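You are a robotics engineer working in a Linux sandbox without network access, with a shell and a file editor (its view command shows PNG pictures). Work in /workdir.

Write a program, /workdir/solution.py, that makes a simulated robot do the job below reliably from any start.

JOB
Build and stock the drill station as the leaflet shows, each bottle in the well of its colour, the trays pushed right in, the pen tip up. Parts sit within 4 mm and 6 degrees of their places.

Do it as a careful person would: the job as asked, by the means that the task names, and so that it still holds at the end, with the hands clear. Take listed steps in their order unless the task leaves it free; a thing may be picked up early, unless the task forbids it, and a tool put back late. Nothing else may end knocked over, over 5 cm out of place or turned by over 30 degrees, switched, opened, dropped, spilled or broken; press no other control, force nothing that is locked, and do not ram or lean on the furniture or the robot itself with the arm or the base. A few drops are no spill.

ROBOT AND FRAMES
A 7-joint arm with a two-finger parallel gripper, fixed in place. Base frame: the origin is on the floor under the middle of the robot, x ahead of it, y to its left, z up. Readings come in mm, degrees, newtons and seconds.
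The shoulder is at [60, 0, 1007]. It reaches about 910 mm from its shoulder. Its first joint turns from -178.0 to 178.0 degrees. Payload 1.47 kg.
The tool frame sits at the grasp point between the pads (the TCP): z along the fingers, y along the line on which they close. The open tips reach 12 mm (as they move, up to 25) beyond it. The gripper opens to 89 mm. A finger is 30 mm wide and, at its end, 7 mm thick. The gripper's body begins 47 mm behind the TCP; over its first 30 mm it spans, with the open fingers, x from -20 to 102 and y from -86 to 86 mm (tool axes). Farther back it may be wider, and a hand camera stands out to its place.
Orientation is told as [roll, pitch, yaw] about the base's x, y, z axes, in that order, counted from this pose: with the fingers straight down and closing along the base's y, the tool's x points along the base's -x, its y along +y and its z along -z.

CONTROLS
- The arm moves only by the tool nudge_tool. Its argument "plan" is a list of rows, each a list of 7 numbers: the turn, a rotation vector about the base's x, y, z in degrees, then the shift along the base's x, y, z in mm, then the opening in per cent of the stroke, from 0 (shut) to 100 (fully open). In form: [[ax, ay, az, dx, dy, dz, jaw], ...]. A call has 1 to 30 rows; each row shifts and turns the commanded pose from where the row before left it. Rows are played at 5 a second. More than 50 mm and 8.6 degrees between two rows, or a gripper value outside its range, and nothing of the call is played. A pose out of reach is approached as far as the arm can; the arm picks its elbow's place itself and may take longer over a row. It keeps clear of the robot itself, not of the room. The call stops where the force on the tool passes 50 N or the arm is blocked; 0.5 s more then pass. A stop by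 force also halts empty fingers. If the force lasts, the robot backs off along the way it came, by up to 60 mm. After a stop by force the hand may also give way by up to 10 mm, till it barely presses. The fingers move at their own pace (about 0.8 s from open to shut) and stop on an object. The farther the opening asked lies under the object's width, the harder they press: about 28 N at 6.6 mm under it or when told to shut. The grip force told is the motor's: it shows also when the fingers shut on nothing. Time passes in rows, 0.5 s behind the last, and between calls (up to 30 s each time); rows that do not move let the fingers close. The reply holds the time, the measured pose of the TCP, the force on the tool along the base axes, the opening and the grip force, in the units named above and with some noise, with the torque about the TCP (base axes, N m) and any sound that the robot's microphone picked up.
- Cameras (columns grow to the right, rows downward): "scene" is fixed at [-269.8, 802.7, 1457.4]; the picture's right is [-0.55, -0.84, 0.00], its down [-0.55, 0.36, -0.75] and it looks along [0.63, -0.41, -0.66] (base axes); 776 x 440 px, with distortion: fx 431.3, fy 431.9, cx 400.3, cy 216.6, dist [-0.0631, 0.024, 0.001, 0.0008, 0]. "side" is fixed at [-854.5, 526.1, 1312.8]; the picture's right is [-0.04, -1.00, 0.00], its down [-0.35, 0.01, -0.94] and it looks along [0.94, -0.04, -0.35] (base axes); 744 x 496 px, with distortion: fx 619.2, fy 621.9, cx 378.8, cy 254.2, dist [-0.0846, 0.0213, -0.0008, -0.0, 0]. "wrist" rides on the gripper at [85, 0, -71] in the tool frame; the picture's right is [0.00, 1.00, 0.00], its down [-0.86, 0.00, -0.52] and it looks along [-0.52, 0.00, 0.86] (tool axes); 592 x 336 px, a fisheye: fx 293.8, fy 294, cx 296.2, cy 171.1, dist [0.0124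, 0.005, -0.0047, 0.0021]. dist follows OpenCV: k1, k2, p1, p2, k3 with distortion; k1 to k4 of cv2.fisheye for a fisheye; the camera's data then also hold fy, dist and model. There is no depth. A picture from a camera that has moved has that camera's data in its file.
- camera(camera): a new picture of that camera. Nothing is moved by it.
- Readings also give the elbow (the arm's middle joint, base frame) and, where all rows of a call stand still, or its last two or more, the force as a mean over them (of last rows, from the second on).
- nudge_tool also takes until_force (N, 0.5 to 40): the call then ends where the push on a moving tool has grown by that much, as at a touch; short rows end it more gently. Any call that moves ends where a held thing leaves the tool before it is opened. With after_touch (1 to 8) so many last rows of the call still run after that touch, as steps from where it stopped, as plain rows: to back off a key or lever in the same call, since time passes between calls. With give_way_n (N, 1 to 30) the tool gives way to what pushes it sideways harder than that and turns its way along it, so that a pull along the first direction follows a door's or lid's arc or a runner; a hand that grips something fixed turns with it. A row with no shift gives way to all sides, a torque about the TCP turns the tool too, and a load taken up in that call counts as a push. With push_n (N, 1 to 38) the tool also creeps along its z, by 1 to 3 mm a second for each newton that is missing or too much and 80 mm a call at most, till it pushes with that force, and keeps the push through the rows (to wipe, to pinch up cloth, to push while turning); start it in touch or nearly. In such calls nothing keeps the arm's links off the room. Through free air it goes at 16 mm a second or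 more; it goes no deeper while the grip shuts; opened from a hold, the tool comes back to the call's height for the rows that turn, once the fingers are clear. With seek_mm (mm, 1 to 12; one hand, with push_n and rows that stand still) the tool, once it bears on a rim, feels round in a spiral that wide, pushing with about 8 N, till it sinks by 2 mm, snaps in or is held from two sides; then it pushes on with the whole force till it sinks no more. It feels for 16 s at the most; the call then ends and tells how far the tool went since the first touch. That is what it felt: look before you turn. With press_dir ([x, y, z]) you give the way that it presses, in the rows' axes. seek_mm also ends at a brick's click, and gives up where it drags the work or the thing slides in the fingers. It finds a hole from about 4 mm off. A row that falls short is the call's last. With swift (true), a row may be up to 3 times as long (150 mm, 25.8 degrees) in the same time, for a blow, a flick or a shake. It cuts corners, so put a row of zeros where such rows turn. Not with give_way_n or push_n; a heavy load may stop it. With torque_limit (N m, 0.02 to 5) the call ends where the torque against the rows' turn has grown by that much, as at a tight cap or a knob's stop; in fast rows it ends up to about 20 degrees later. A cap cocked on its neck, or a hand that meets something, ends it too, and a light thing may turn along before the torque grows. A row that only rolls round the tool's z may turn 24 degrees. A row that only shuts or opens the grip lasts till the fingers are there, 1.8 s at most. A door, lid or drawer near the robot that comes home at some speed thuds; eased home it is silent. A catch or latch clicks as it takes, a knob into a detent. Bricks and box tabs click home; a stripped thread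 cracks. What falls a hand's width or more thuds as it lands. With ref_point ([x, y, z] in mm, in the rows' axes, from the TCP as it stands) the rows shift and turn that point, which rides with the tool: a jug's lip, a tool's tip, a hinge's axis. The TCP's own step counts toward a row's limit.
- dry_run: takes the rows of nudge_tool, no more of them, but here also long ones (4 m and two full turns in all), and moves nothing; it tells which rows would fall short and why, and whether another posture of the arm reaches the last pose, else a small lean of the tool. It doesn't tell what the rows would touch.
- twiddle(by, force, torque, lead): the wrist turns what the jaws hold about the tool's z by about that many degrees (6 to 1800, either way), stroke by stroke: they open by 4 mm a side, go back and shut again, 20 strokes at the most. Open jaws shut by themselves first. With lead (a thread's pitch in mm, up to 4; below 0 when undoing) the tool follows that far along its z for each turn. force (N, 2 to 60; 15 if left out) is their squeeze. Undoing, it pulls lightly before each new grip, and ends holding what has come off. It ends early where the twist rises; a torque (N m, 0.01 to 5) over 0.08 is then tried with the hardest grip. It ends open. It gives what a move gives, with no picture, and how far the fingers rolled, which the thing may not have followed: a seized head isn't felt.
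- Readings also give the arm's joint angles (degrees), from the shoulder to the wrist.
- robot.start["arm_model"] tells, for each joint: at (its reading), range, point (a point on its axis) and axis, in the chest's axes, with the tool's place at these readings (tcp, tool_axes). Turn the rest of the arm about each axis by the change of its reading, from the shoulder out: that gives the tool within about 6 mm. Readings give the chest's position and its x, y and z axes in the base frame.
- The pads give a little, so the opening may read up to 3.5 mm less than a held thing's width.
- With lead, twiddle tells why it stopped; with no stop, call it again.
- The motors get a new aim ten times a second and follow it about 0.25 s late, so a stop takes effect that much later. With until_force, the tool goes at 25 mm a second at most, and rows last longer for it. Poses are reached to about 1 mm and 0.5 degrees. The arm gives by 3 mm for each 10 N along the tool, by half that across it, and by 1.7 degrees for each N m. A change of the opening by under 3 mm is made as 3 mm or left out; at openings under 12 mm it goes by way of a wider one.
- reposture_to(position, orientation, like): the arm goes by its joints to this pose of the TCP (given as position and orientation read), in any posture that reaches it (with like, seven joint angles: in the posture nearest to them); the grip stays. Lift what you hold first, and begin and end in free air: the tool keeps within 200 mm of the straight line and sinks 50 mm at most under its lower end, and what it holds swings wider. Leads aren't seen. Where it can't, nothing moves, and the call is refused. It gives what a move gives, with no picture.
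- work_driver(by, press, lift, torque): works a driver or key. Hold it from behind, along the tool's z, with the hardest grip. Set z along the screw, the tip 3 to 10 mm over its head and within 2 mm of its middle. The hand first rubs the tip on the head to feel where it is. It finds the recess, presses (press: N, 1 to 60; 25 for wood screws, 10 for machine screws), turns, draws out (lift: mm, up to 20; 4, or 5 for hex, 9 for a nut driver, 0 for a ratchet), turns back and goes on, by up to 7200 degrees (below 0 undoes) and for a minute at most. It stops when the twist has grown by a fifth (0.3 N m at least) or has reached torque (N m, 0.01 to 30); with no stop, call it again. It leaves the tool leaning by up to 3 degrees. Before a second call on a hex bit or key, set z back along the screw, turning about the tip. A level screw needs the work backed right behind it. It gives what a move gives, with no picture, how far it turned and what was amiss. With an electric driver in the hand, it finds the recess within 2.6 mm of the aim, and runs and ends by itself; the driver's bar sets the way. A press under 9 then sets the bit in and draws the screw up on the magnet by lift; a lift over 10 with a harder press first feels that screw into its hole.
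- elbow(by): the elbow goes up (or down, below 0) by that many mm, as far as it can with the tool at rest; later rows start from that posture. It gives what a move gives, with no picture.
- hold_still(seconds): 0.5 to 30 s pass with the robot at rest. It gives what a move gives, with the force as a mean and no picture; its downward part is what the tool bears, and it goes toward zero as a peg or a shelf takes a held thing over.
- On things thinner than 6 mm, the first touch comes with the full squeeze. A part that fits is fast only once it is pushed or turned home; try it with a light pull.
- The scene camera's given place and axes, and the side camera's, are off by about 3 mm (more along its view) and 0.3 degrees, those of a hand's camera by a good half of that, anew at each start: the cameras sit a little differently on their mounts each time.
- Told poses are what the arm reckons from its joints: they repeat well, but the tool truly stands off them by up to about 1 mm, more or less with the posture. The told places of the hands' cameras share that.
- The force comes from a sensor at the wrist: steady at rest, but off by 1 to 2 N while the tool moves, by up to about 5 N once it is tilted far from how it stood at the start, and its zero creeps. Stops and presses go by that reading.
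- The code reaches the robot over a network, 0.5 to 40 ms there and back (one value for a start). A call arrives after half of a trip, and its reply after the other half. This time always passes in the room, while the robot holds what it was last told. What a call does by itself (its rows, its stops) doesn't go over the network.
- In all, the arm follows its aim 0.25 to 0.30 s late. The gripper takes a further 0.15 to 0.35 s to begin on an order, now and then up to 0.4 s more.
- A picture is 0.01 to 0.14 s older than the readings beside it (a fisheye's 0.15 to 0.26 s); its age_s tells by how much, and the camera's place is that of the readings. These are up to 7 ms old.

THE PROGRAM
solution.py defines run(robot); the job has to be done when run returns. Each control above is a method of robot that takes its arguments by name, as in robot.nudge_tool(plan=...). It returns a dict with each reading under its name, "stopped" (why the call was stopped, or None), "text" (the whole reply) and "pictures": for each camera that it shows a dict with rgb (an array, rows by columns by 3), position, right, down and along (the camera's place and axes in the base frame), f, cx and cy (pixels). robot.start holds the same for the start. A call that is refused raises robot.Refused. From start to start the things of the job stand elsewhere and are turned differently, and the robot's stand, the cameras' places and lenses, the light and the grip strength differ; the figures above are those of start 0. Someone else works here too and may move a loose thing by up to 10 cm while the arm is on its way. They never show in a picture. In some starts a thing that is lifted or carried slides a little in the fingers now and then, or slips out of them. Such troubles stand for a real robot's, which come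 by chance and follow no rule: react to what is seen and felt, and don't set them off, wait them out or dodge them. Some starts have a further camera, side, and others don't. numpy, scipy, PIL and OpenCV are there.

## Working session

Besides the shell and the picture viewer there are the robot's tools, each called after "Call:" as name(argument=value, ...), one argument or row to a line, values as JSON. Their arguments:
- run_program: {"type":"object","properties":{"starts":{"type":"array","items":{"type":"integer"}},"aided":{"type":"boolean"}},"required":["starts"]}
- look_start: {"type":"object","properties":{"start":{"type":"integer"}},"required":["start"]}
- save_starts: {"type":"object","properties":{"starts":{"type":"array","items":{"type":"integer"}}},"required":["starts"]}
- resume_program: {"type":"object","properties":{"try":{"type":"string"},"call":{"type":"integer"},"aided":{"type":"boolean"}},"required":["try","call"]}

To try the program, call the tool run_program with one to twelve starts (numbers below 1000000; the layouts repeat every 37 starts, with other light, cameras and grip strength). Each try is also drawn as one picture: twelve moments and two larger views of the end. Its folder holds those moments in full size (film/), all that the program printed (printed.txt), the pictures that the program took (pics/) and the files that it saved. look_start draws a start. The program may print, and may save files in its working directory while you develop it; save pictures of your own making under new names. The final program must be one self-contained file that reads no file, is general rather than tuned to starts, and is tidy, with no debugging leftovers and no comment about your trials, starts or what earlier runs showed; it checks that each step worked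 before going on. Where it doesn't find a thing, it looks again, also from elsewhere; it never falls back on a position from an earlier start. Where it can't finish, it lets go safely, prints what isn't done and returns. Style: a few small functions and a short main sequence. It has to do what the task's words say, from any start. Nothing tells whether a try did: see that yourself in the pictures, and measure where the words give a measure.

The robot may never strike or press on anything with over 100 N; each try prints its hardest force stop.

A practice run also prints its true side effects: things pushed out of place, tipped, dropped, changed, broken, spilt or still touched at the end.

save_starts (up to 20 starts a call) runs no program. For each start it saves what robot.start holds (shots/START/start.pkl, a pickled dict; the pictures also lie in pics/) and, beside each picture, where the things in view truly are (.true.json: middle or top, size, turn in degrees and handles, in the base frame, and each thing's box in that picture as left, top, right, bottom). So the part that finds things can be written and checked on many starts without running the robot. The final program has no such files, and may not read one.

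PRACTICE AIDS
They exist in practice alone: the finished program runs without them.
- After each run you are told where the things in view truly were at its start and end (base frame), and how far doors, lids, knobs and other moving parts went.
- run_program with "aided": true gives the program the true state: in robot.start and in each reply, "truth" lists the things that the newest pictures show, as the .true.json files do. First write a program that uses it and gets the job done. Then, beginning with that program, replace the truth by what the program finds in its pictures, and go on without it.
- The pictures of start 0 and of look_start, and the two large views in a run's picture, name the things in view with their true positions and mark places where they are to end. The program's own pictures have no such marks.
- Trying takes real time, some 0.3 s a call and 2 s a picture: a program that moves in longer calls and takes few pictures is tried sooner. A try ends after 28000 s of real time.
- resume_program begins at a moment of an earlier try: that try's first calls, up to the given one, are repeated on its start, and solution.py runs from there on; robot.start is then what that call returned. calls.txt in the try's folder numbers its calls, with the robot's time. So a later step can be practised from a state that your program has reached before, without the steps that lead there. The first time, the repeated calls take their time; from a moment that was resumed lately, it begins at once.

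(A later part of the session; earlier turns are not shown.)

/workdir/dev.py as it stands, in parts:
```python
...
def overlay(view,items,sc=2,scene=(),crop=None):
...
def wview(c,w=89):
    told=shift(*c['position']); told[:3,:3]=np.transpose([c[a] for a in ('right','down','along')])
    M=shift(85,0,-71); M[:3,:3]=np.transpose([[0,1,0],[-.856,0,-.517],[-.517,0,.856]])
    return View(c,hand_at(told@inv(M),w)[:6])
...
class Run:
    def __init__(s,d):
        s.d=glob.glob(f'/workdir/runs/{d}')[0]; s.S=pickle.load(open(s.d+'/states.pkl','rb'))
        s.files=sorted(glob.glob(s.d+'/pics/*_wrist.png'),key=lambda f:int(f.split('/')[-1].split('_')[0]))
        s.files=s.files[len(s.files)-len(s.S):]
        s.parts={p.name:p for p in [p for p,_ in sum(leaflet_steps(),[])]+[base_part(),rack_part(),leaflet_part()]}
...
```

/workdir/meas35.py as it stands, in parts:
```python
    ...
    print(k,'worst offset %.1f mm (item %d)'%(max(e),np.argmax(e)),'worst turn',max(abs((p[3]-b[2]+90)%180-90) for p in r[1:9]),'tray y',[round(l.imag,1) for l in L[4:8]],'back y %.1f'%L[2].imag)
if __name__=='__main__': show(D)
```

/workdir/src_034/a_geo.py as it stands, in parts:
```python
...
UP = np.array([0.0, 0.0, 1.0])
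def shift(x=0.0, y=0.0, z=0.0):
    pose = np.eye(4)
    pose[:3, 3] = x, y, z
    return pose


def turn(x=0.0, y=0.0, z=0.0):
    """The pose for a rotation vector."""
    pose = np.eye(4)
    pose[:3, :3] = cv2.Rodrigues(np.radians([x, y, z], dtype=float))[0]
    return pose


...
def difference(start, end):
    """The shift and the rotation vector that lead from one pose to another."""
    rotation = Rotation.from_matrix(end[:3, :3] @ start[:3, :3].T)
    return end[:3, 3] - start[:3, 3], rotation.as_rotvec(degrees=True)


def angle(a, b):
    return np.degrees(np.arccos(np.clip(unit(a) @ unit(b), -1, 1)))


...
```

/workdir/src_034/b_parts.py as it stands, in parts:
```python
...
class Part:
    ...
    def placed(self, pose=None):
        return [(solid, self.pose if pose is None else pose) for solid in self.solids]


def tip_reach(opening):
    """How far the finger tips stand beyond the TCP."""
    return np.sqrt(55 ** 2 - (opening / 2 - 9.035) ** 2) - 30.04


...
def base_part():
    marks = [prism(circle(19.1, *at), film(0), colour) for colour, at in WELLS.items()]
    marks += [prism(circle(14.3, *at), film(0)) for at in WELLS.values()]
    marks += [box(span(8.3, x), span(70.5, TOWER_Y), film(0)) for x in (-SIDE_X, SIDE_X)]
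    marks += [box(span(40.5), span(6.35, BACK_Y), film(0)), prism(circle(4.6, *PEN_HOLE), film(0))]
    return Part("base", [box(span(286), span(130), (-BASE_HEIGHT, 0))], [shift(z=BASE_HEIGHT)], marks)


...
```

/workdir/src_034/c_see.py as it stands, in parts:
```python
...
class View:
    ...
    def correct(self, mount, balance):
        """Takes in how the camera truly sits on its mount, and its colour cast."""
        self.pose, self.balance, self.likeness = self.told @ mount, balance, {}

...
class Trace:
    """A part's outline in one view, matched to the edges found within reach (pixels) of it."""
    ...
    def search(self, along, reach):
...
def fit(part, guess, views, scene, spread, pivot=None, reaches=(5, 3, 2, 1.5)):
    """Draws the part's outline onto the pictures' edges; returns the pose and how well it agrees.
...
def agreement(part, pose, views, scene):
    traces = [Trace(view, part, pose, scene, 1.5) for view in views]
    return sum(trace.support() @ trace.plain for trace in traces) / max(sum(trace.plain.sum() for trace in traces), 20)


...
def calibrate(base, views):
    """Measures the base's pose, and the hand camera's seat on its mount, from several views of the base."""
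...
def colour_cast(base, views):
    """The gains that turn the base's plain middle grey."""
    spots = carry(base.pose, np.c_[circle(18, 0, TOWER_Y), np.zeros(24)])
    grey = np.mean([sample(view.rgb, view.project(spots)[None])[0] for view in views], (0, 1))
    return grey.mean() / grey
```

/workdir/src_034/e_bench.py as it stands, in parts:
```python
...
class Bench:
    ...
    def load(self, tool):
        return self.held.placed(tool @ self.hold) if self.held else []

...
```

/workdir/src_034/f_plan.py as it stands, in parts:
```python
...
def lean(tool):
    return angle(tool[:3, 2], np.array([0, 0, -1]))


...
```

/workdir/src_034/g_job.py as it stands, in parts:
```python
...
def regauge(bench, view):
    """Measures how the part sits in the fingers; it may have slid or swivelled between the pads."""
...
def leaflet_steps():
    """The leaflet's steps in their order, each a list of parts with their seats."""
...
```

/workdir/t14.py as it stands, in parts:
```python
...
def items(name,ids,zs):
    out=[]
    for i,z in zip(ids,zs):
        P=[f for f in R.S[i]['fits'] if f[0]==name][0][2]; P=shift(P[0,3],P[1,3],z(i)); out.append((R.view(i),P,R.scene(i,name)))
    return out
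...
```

View /workdir/a.png

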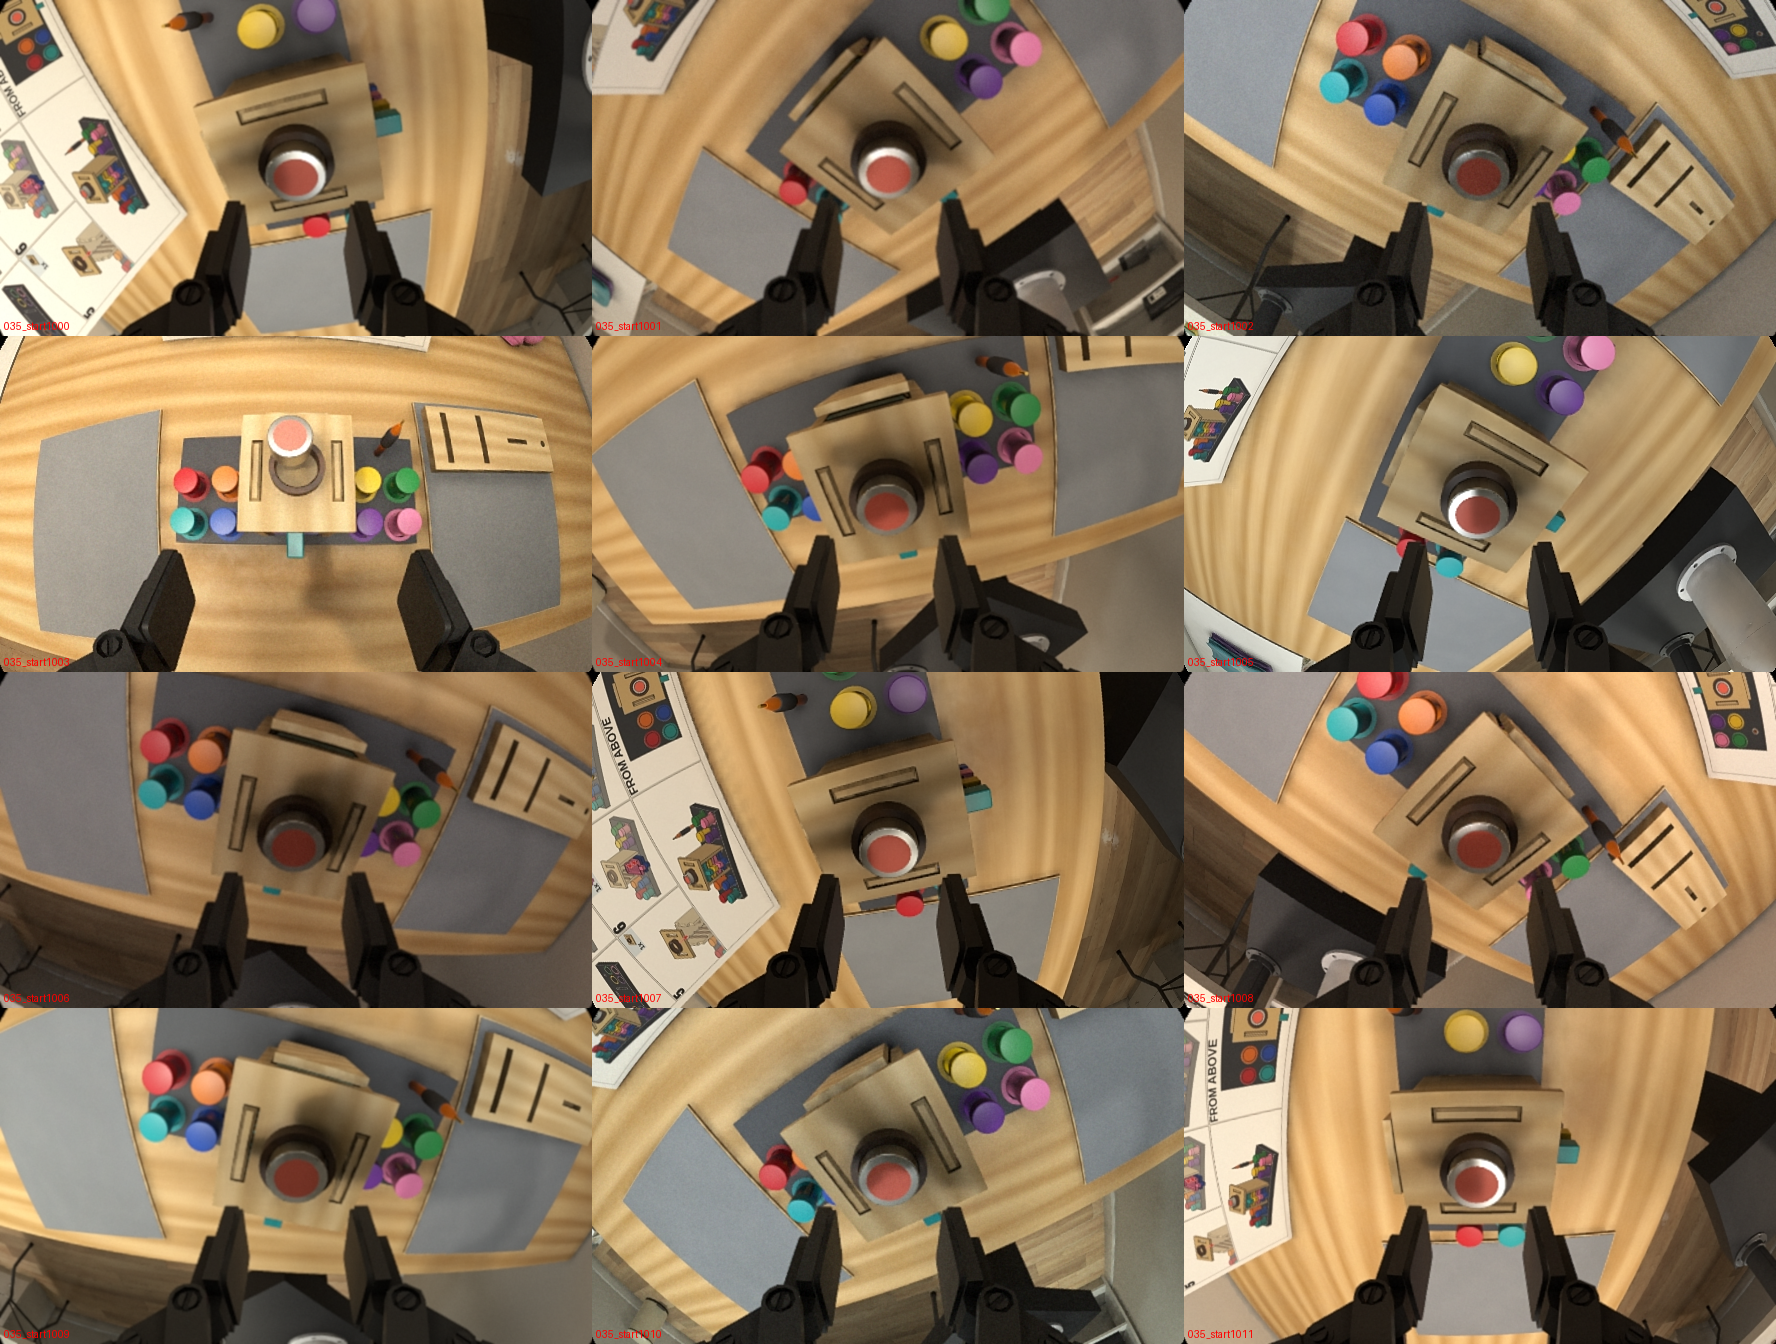

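```bash
cd /workdir && tail -45 runs/035_start1003/calls.txt | cut -c1-150; python - <<'E'
import cv2,glob,numpy as np
fs=sorted(glob.glob('/workdir/runs/035_start1003/pics/*wrist.png'),key=lambda f:int(f.split('/')[-1].split('_')[0]))[-9:]
ims=[cv2.imread(f) for f in fs]
for im,f in zip(ims,fs): cv2.putText(im,f.split('/')[-1][:4],(5,20),0,.7,(0,255,255),2)
cv2.imwrite('/workdir/a.png',np.vstack([np.hstack(ims[i:i+3]) for i in (0,3,6)]))
E
```

```text
1122 1493.4 s camera
1123 1494.2 s nudge_tool
1124 1495.8 s nudge_tool
1125 1496.5 s nudge_tool
1126 1497.3 s nudge_tool
1127 1499.2 s nudge_tool
1128 1501.2 s nudge_tool
1129 1502.4 s nudge_tool
1130 1504.4 s nudge_tool
1131 1505.3 s nudge_tool
1132 1506.2 s reposture_to
1133 1507.2 s reposture_to
1134 1508.1 s reposture_to
1135 1509.0 s reposture_to
1136 1509.9 s reposture_to
1137 1510.7 s reposture_to
1138 1511.7 s reposture_to
1139 1512.6 s reposture_to
1140 1514.2 s reposture_to
1141 1515.0 s reposture_to
1142 1515.8 s reposture_to
1143 1516.6 s nudge_tool
1144 1516.7 s camera
1145 1518.0 s nudge_tool
1146 1519.7 s reposture_to
1147 1521.6 s reposture_to
1148 1522.4 s nudge_tool
1149 1522.4 s camera
1150 1523.7 s nudge_tool
1151 1525.5 s nudge_tool
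1152 1526.3 s nudge_tool
1153 1526.3 s camera
1154 1527.6 s nudge_tool
1155 1530.6 s nudge_tool
1156 1533.4 s nudge_tool
1157 1534.7 s nudge_tool
1158 1536.1 s nudge_tool
1159 1537.0 s nudge_tool
1160 1537.8 s nudge_tool
1161 1537.8 s camera
1162 1539.8 s reposture_to
1163 1541.2 s nudge_tool
1164 1542.0 s nudge_tool
1165 1542.0 s camera
1166 1543.3 s nudge_tool
```

View /workdir/a.png

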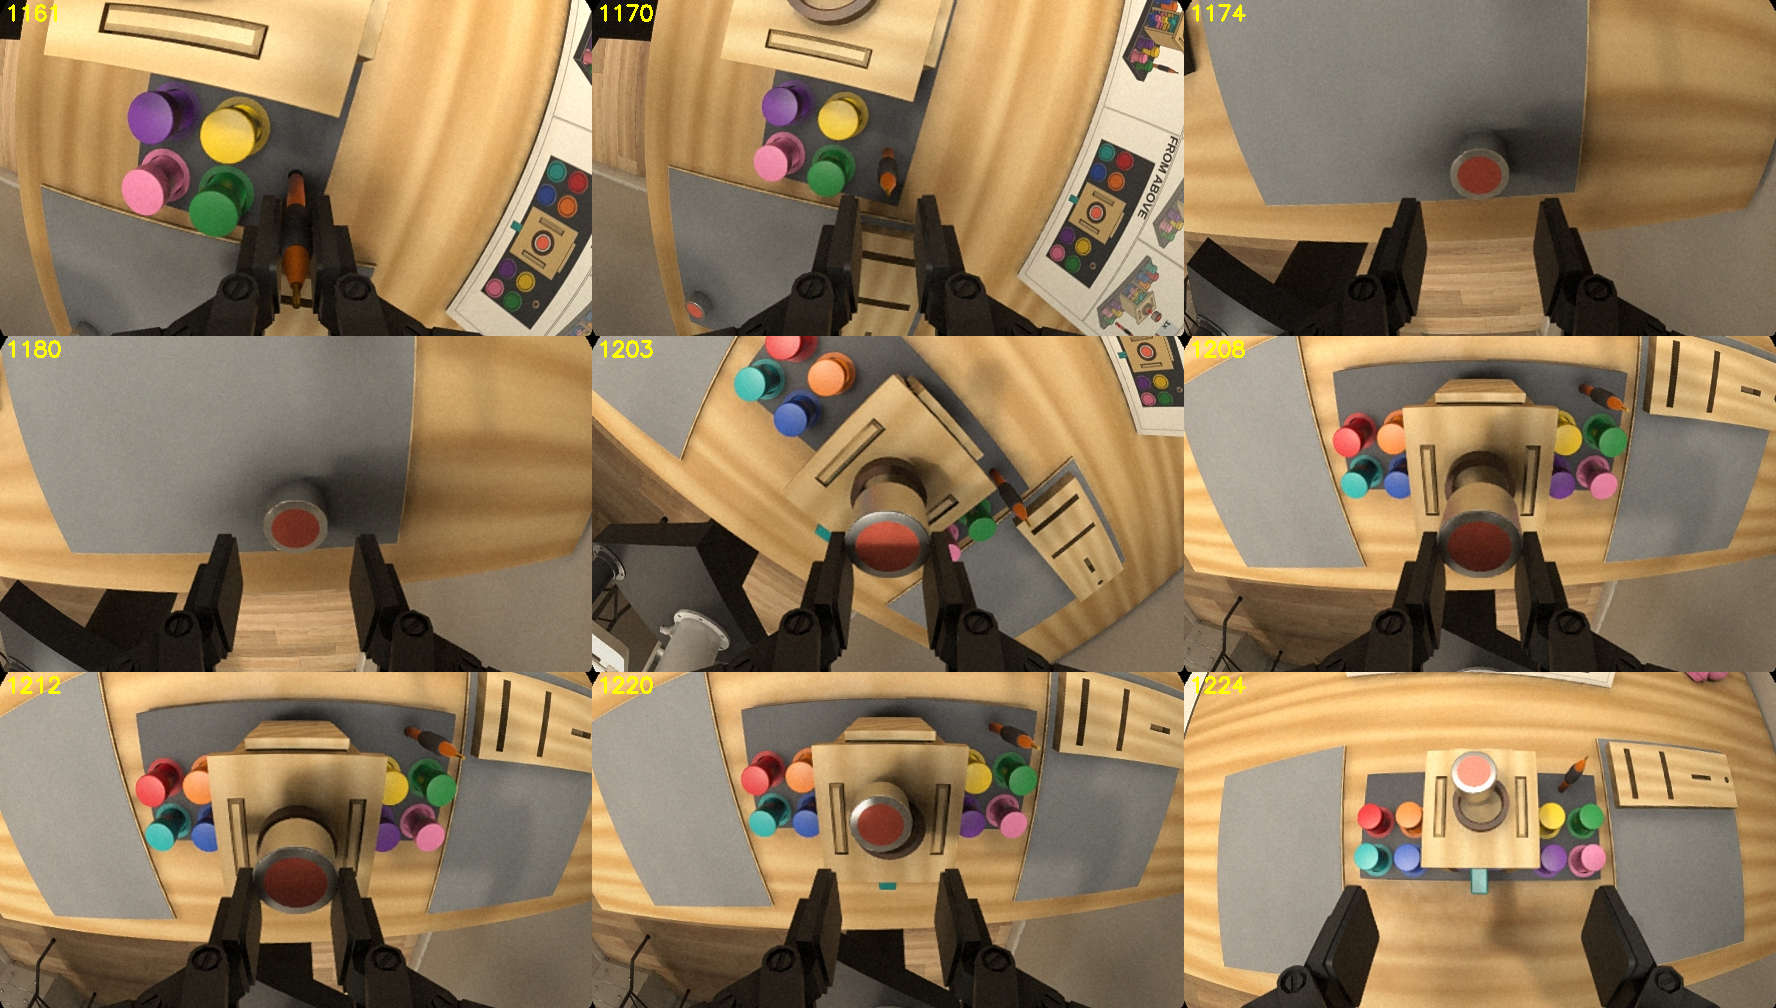

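View /workdir/runs/035_start1003/film.png

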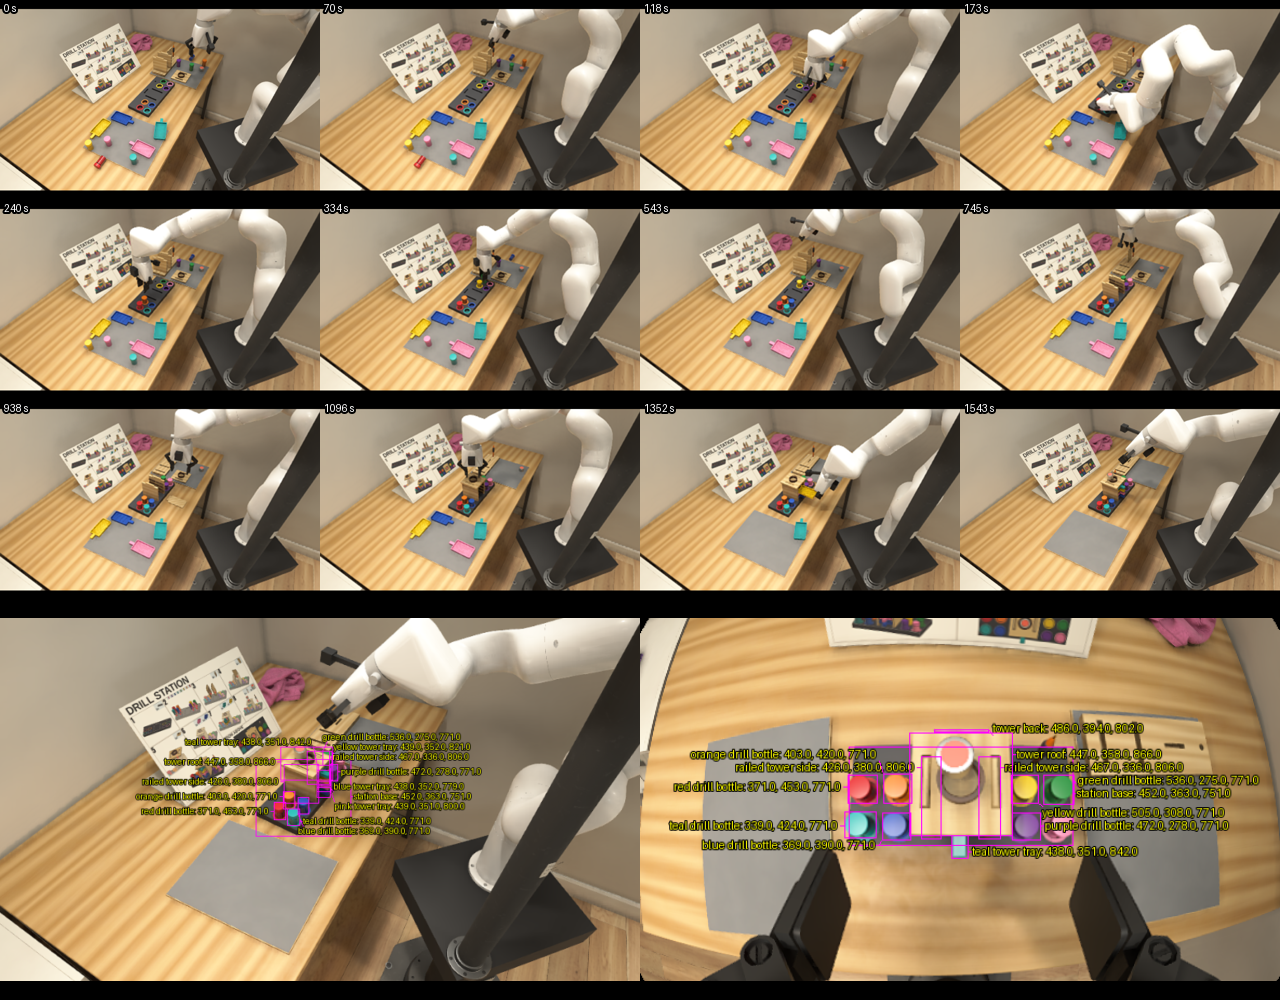

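```bash
cd /workdir && ls runs/035_start1003/pics | head -20; cat runs/035_start1003/pics/1212_wrist.json; cat > t72.py <<'E'
from dev import *
import json
class Clean:
    "a run of the clean build: views from the saved pictures"
    def __init__(s,d,xyyaw):
        s.d='/workdir/runs/'+d; s.files=sorted(glob.glob(s.d+'/pics/*_wrist.png'),key=lambda f:int(f.split('/')[-1].split('_')[0]))
        s.ids=[int(f.split('/')[-1].split('_')[0]) for f in s.files]; s.mount,s.bal=np.eye(4),np.ones(3)
        s.base=base_part(); s.base.pose=shift(*xyyaw[:2],762)@turn(z=xyyaw[2])
        V=[s.view(i)[0] for i in [i for i in s.ids if i>0][:4]]
        s.base.pose,s.mount=calibrate(s.base,V)
        for v in V: v.correct(s.mount,np.ones(3))
        s.bal=colour_cast(s.base,V)
    def view(s,i,w=89):
        f=s.files[s.ids.index(i)]; c=json.load(open(f[:-3]+'json')); c['rgb']=cv2.imread(f)[...,::-1].copy()
        v=wview(c,w); v.correct(s.mount,s.bal); return v,v.hand[0][1]
def station(base):
    N={}
    for p,seat in sum(leaflet_steps(),[]): p.pose=base.pose@seat.pose; N[p.name]=(p,seat)
    return N
if __name__=='__main__':
    C=Clean('035_start1003',(452,363,-47.3)); B=C.base.pose; N=station(C.base); pot,seat=N['wax pot']
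    scene=C.base.placed()+[x for n,(p,_) in N.items() if p is not pot for x in p.placed()]
    for i in (1180,1203,1208,1212): print(i,'tool',(inv(B)@C.view(i)[1])[:3,3].round(1),round(lean(C.view(i)[1]),1))
    V=[C.view(1220,42)[0],C.view(1224)[0]]; goal=B@seat.pose
    for vs in ([V[0]],[V[1]],V):
        for s in (0,6,12):
            P,sc=fit(pot,shift(z=s)@goal,vs,scene,(3,3,2,2,2,3)); print(len(vs),s,(inv(goal)@P)[:3,3].round(1),round(angle(P[:3,2],UP),1),round(sc,2))
    best=max((fit(pot,goal@shift(x,y,12),V,scene,(6,6,6,8,8,3)) for x in (-8,-4,0) for y in (0,5,10,15)),key=score_of)
    print('best',(inv(goal)@best[0])[:3,3].round(1),angle(best[0][:3,2],UP),best[1])
    P,_=fit(pot,goal,[V[1]],scene,(3,3,2,2,2,3))
    ims=[cv2.resize(overlay(v,[(pot,Q)],4,scene,90),(450,450)) for v,Q in ((V[0],best[0]),(V[1],best[0]),(V[1],P))]
    cv2.imwrite('a.png',np.hstack(ims)[...,::-1])
E
python t72.py
```

```text
000_scene.json
000_scene.png
000_side.json
000_side.png
000_wrist.json
000_wrist.png
004_wrist.json
004_wrist.png
007_wrist.json
007_wrist.png
011_wrist.json
011_wrist.png
014_wrist.json
014_wrist.png
019_wrist.json
019_wrist.png
022_wrist.json
022_wrist.png
027_wrist.json
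027_wrist.png
{"position": [508.7, 415.5, 1008.6], "right": [0.6773, -0.7357, 0.0007], "down": [-0.6379, -0.5868, 0.4987], "along": [-0.3665, -0.3382, -0.8668], "f": 293.8, "cx": 296.2, "cy": 171.1, "fy": 294.0, "dist": [0.0124, 0.005, -0.0047, 0.0021], "model": "fisheye", "age_s": 0.185}1180 tool [ 359.3 -145.6   54.8] 0.1
1203 tool [  0.4  -8.  187.5] 0.0
1208 tool [  0.6  -7.4 202.1] 0.5
1212 tool [ -0.2  -7.3 174.6] 1.2
1 0 [-1.   1.2 -0.4] 0.1 0.23
1 6 [-1.2  0.9  5.6] 0.0 0.15
1 12 [-1.4  1.1 11.8] 0.1 0.15
1 0 [-0.4 -2.1 -0.3] 0.3 0.39
1 6 [-0.9 -1.6  6. ] 0.1 0.33
1 12 [-0.3  0.1 12. ] 0.1 0.27
2 0 [-0.2  0.5 -0.5] 0.1 0.22
2 6 [-1.4  0.4  5.4] 0.1 0.18
2 12 [-0.8 -0.3 12. ] 0.2 0.21
best [-4.3 15.4 13.4] 0.06822839203720069 0.7457539846635554
```

View /workdir/a.png

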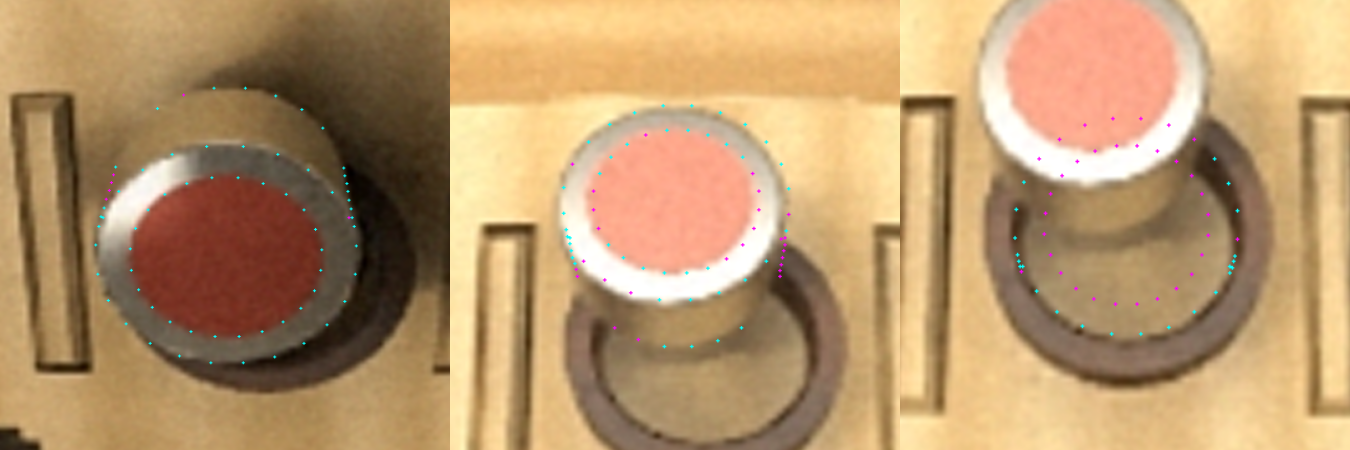

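```bash
cd /workdir && cat > t73.py <<'E'
from t72 import *
C=Clean('035_start1003',(452,363,-47.3)); B=C.base.pose; N=station(C.base); pot,seat=N['wax pot']
scene=C.base.placed()+[x for n,(p,_) in N.items() if p is not pot for x in p.placed()]
hold0=inv(pot.grips[0].tool); ims=[]
for i in (1203,1208,1212):
    v,tool=C.view(i,32); tips=tool@shift(z=tip_reach(32)-6); exp=tool@hold0; res=[]
    for x in range(-5,21,5):
        for z in range(-5,21,5):
            P,sc=fit(pot,tool@shift(x,0,z)@hold0,[v],scene,(3,1,3,.5,4,1.5),tips); o,r=difference(tips,P@inv(exp)@tips)
            res.append((round(sc,2),(tool[:3,:3].T@o).round(1).tolist(),(tool[:3,:3].T@r).round(1).tolist(),(x,z),P))
    res.sort(key=lambda r:-r[0]); print(i); [print('  ',r[:4]) for r in res[:6]]
    ims.append(cv2.resize(overlay(v,[(pot,res[0][4])],4,scene,90),(450,450)))
    class A: pass
    b=A(); b.arm=A(); b.arm.tool=tool; b.arm.opening=32; b.held=pot; b.scene=lambda:scene; b.hold=hold0 if i==1203 else H
    regauge(b,v); H=b.hold; print('  regauge',(H@inv(hold0))[:3,3].round(1),difference(hold0,H)[1].round(1),agreement(pot,tool@H,[v],scene))
    ims.append(cv2.resize(overlay(v,[(pot,tool@H)],4,scene,90),(450,450)))
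cv2.imwrite('a.png',np.vstack([np.hstack(ims[::2]),np.hstack(ims[1::2])])[...,::-1])
E
python t73.py
```

```text
1203
   (np.float64(0.85), [15.0, -0.2, -3.5], [-0.0, -0.6, -0.1], (15, -5))
   (np.float64(0.83), [13.9, -0.0, -1.9], [-0.1, -0.3, -0.0], (15, 0))
   (np.float64(0.77), [13.2, 0.1, -1.0], [-0.0, -0.3, 0.0], (10, 0))
   (np.float64(0.51), [6.9, -0.2, 10.0], [0.0, 1.8, -0.0], (5, 10))
   (np.float64(0.5), [11.0, 0.2, 3.2], [-0.0, 0.8, 0.1], (10, 5))
   (np.float64(0.5), [21.6, 0.1, 5.4], [-0.0, 1.0, 0.0], (20, 5))
  regauge [13.3  0.1 -1. ] [-0.  -0.3  0. ] 0.7654376644315888
1208
   (np.float64(0.94), [13.7, 0.0, -1.7], [-0.1, -0.3, 0.0], (15, 0))
   (np.float64(0.91), [14.7, -0.1, -3.1], [-0.1, -0.9, -0.1], (15, -5))
   (np.float64(0.9), [13.0, -0.0, -0.9], [-0.0, -0.1, -0.0], (10, 0))
   (np.float64(0.56), [11.2, -0.1, 2.6], [-0.0, 0.8, -0.0], (10, 5))
   (np.float64(0.54), [8.6, 0.0, 7.8], [0.0, 1.4, -0.0], (10, 10))
   (np.float64(0.48), [7.4, 0.1, 9.8], [0.0, 1.9, 0.0], (5, 10))
  regauge [13.8  0.  -1.6] [-0.1 -0.5  0. ] 0.9225744547041516
1212
   (np.float64(0.86), [14.8, -0.1, -3.3], [-0.0, -0.7, -0.1], (15, -5))
   (np.float64(0.84), [13.7, 0.0, -1.7], [-0.1, 0.0, 0.0], (15, 0))
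   (np.float64(0.81), [12.9, -0.1, -0.9], [-0.0, 0.0, -0.0], (10, 0))
   (np.float64(0.57), [10.6, -0.3, 4.0], [-0.0, 1.0, -0.1], (10, 5))
   (np.float64(0.51), [8.5, -0.3, 8.1], [0.0, 1.4, -0.1], (10, 10))
   (np.float64(0.49), [7.2, -0.1, 9.9], [0.0, 2.1, -0.0], (5, 10))
  regauge [13.9 -0.  -1.9] [-0.1 -0.3  0. ] 0.8643718855584868
```

View /workdir/a.png

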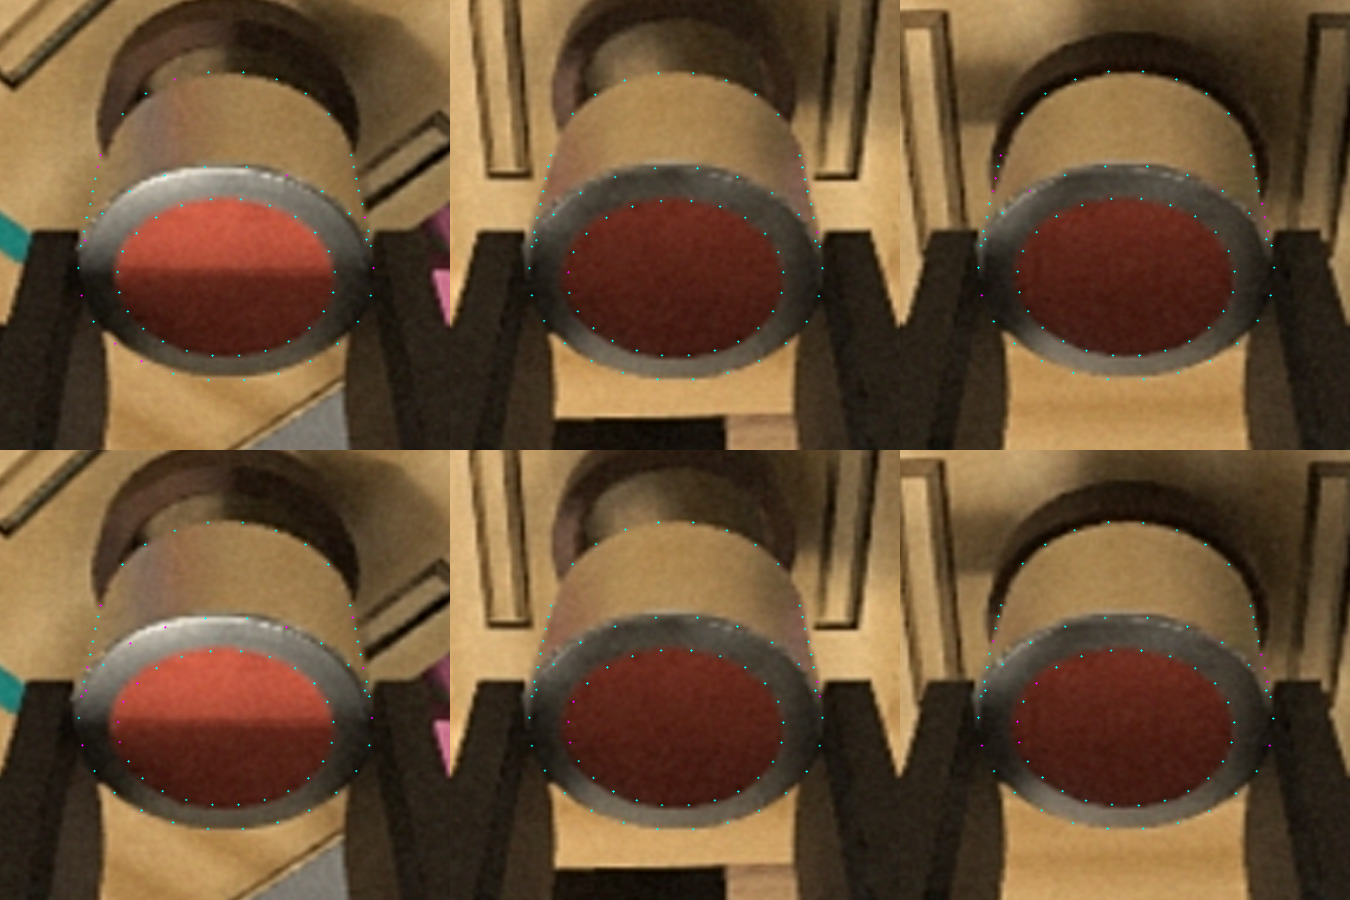

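```bash
cd /workdir && cat > t74.py <<'E'
import glob,re,collections,numpy as np
D=collections.defaultdict(list)
for f in sorted(glob.glob('runs/0[23][0-9]_*/log.txt')):
    if not 26<=int(f.split('/')[1][:3])<=33: continue
    sc=[];n=0;prev=None
    for l in open(f):
        m=re.search(r'fit misfit (.*) pic (\d+) score ([\d.]+)',l)
        if m: sc.append(float(m[3])); pic=m[2]
        m=re.search(r'MISFIT (.*) (None|[\d.]+) \[',l)
        if m:
            k=m[1].split()[-1]
            if m[2]!='None' and float(m[2])<=.8: D[k].append((max(sc),f.split('/')[1],pic,m[1]))
            else: D[k+'-again'].append((max(sc),f.split('/')[1],pic,m[2]))
            sc=[]
for k,v in sorted(D.items()):
    v.sort(); print(k,len(v),np.percentile([x[0] for x in v],[0,1,5,25,50,100]).round(2), v[:4] if 'again' not in k else [ (x[0],x[3]) for x in v][:12])
E
python t74.py
```

```text
back 71 [0.54 0.57 0.67 0.84 0.9  0.98] [(0.54, '027_start45', '68', 'back'), (0.58, '026_start6', '70', 'back'), (0.65, '027_start44', '80', 'back'), (0.66, '027_start42', '80', 'back')]
bottle 568 [0.5  0.64 0.7  0.79 0.84 1.  ] [(0.5, '033_start201', '30', 'orange bottle'), (0.51, '026_start35', '18', 'orange bottle'), (0.57, '030_start203', '23', 'yellow bottle'), (0.6, '027_start45', '53', 'pink bottle')]
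pen 68 [0.46 0.49 0.53 0.58 0.6  0.77] [(0.46, '033_start221', '104', 'pen'), (0.51, '027_start37', '100', 'pen'), (0.52, '029_start85', '104', 'pen'), (0.53, '026_start32', '104', 'pen')]
pen-again 10 [0.32 0.32 0.34 0.42 0.46 0.53] [(0.32, 'None'), (0.36, '2.99'), (0.42, '2.97'), (0.43, '2.99'), (0.46, '2.95'), (0.46, '2.96'), (0.47, '1.52'), (0.47, '1.5'), (0.49, '2.95'), (0.53, '1.54')]
pot 68 [0.7  0.72 0.77 0.82 0.86 0.94] [(0.7, '027_start39', '110', 'wax pot'), (0.73, '026_start29', '115', 'wax pot'), (0.73, '026_start35', '111', 'wax pot'), (0.77, '030_start203', '108', 'wax pot')]
roof 70 [0.79 0.8  0.8  0.84 0.86 0.96] [(0.79, '027_start39', '68', 'roof'), (0.8, '026_start29', '80', 'roof'), (0.8, '027_start44', '85', 'roof'), (0.8, '030_start203', '73', 'roof')]
side 142 [0.75 0.76 0.79 0.84 0.86 0.92] [(0.75, '026_start29', '65', 'left side'), (0.76, '027_start45', '58', 'left side'), (0.77, '026_start35', '60', 'left side'), (0.78, '027_start51', '63', 'right side')]
tray 276 [0.33 0.34 0.4  0.56 0.65 0.91] [(0.33, '030_start207', '89', 'yellow tray'), (0.33, '030_start213', '118', 'yellow tray'), (0.34, '027_start47', '89', 'yellow tray'), (0.34, '030_start212', '106', 'teal tray')]
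tray-again 27 [0.   0.   0.   0.   0.04 0.32] [(0.0, 'None'), (0.0, 'None'), (0.0, 'None'), (0.0, 'None'), (0.0, 'None'), (0.0, 'None'), (0.0, 'None'), (0.0, 'None'), (0.01, 'None'), (0.01, 'None'), (0.01, 'None'), (0.02, 'None')]
```

```bash
cd /workdir && cat > t75.py <<'E'
from dev import *
import collections,random
steps=sum(leaflet_steps(),[]); D=collections.defaultdict(list); random.seed(1)
for d in sorted(glob.glob('runs/033_*')):
    run=d.split('/')[1]; R=Run(run)
    for i,s in enumerate(R.S):
        if s['why'] not in('confirm','look') or i<4: continue
        B=s['poses']['base']; v=None
        inseat={p.name for p,seat in steps if s['poses'].get(p.name) is not None and norm((s['poses'][p.name]-B@seat.pose)[:3,3])<10}
        for k,(p,seat) in enumerate(steps):
            if s['poses'].get(p.name) is None or p.name in inseat or 'side' in p.name and any('side' in n for n in inseat): continue
            if k>10 and 'roof' not in inseat and p.name!='roof' or p.name=='roof' and 'back' not in inseat: continue
            if 'bottle' in p.name and random.random()>.3: continue
            v=v or R.view(i); goal=B@seat.pose; sc=R.scene(i,p.name)
            if norm(v.pose[:3,3]-goal[:3,3])>300 or Trace(v,p,goal,sc,1).plain.sum()<15: continue
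            P,x=fit(p,goal,[v],sc,(3,3,2,2,2,3)); D[p.name.split()[-1]].append((round(float(x),2),run[4:],i,p.name))
for k,v in D.items():
    v.sort(reverse=True); print(k,len(v),np.percentile([x[0] for x in v],[50,90,99]).round(2),v[:4])
E
time timeout 550 python t75.py
```

```text
bottle 59 [0.06 0.3  0.64] [(0.65, 'start216', 19, 'teal bottle'), (0.63, 'start201', 23, 'blue bottle'), (0.62, 'start219', 37, 'blue bottle'), (0.58, 'start214', 17, 'blue bottle')]
side 202 [0.08 0.18 0.36] [(0.57, 'start59', 23, 'left side'), (0.46, 'start221', 28, 'left side'), (0.36, 'start208', 23, 'left side'), (0.35, 'start220', 55, 'right side')]
back 99 [0.1  0.42 0.56] [(0.59, 'start222', 13, 'back'), (0.56, 'start218', 13, 'back'), (0.54, 'start217', 58, 'back'), (0.52, 'start221', 68, 'back')]
roof 12 [0.33 0.36 0.38] [(0.38, 'start221', 73, 'roof'), (0.36, 'start219', 77, 'roof'), (0.36, 'start215', 63, 'roof'), (0.35, 'start217', 63, 'roof')]
tray 111 [0.07 0.14 0.3 ] [(0.41, 'start208', 68, 'yellow tray'), (0.31, 'start201', 120, 'yellow tray'), (0.25, 'start201', 117, 'yellow tray'), (0.24, 'start201', 119, 'yellow tray')]
pot 53 [0.17 0.35 0.54] [(0.55, 'start201', 138, 'wax pot'), (0.54, 'start201', 144, 'wax pot'), (0.44, 'start221', 78, 'wax pot'), (0.38, 'start201', 149, 'wax pot')]
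pen 12 [0.01 0.04 0.04] [(0.04, 'start221', 78, 'pen'), (0.04, 'start214', 74, 'pen'), (0.04, 'start208', 68, 'pen'), (0.03, 'start216', 85, 'pen')]
real	0m27.386s
user	0m25.771s
sys	0m1.729s
```

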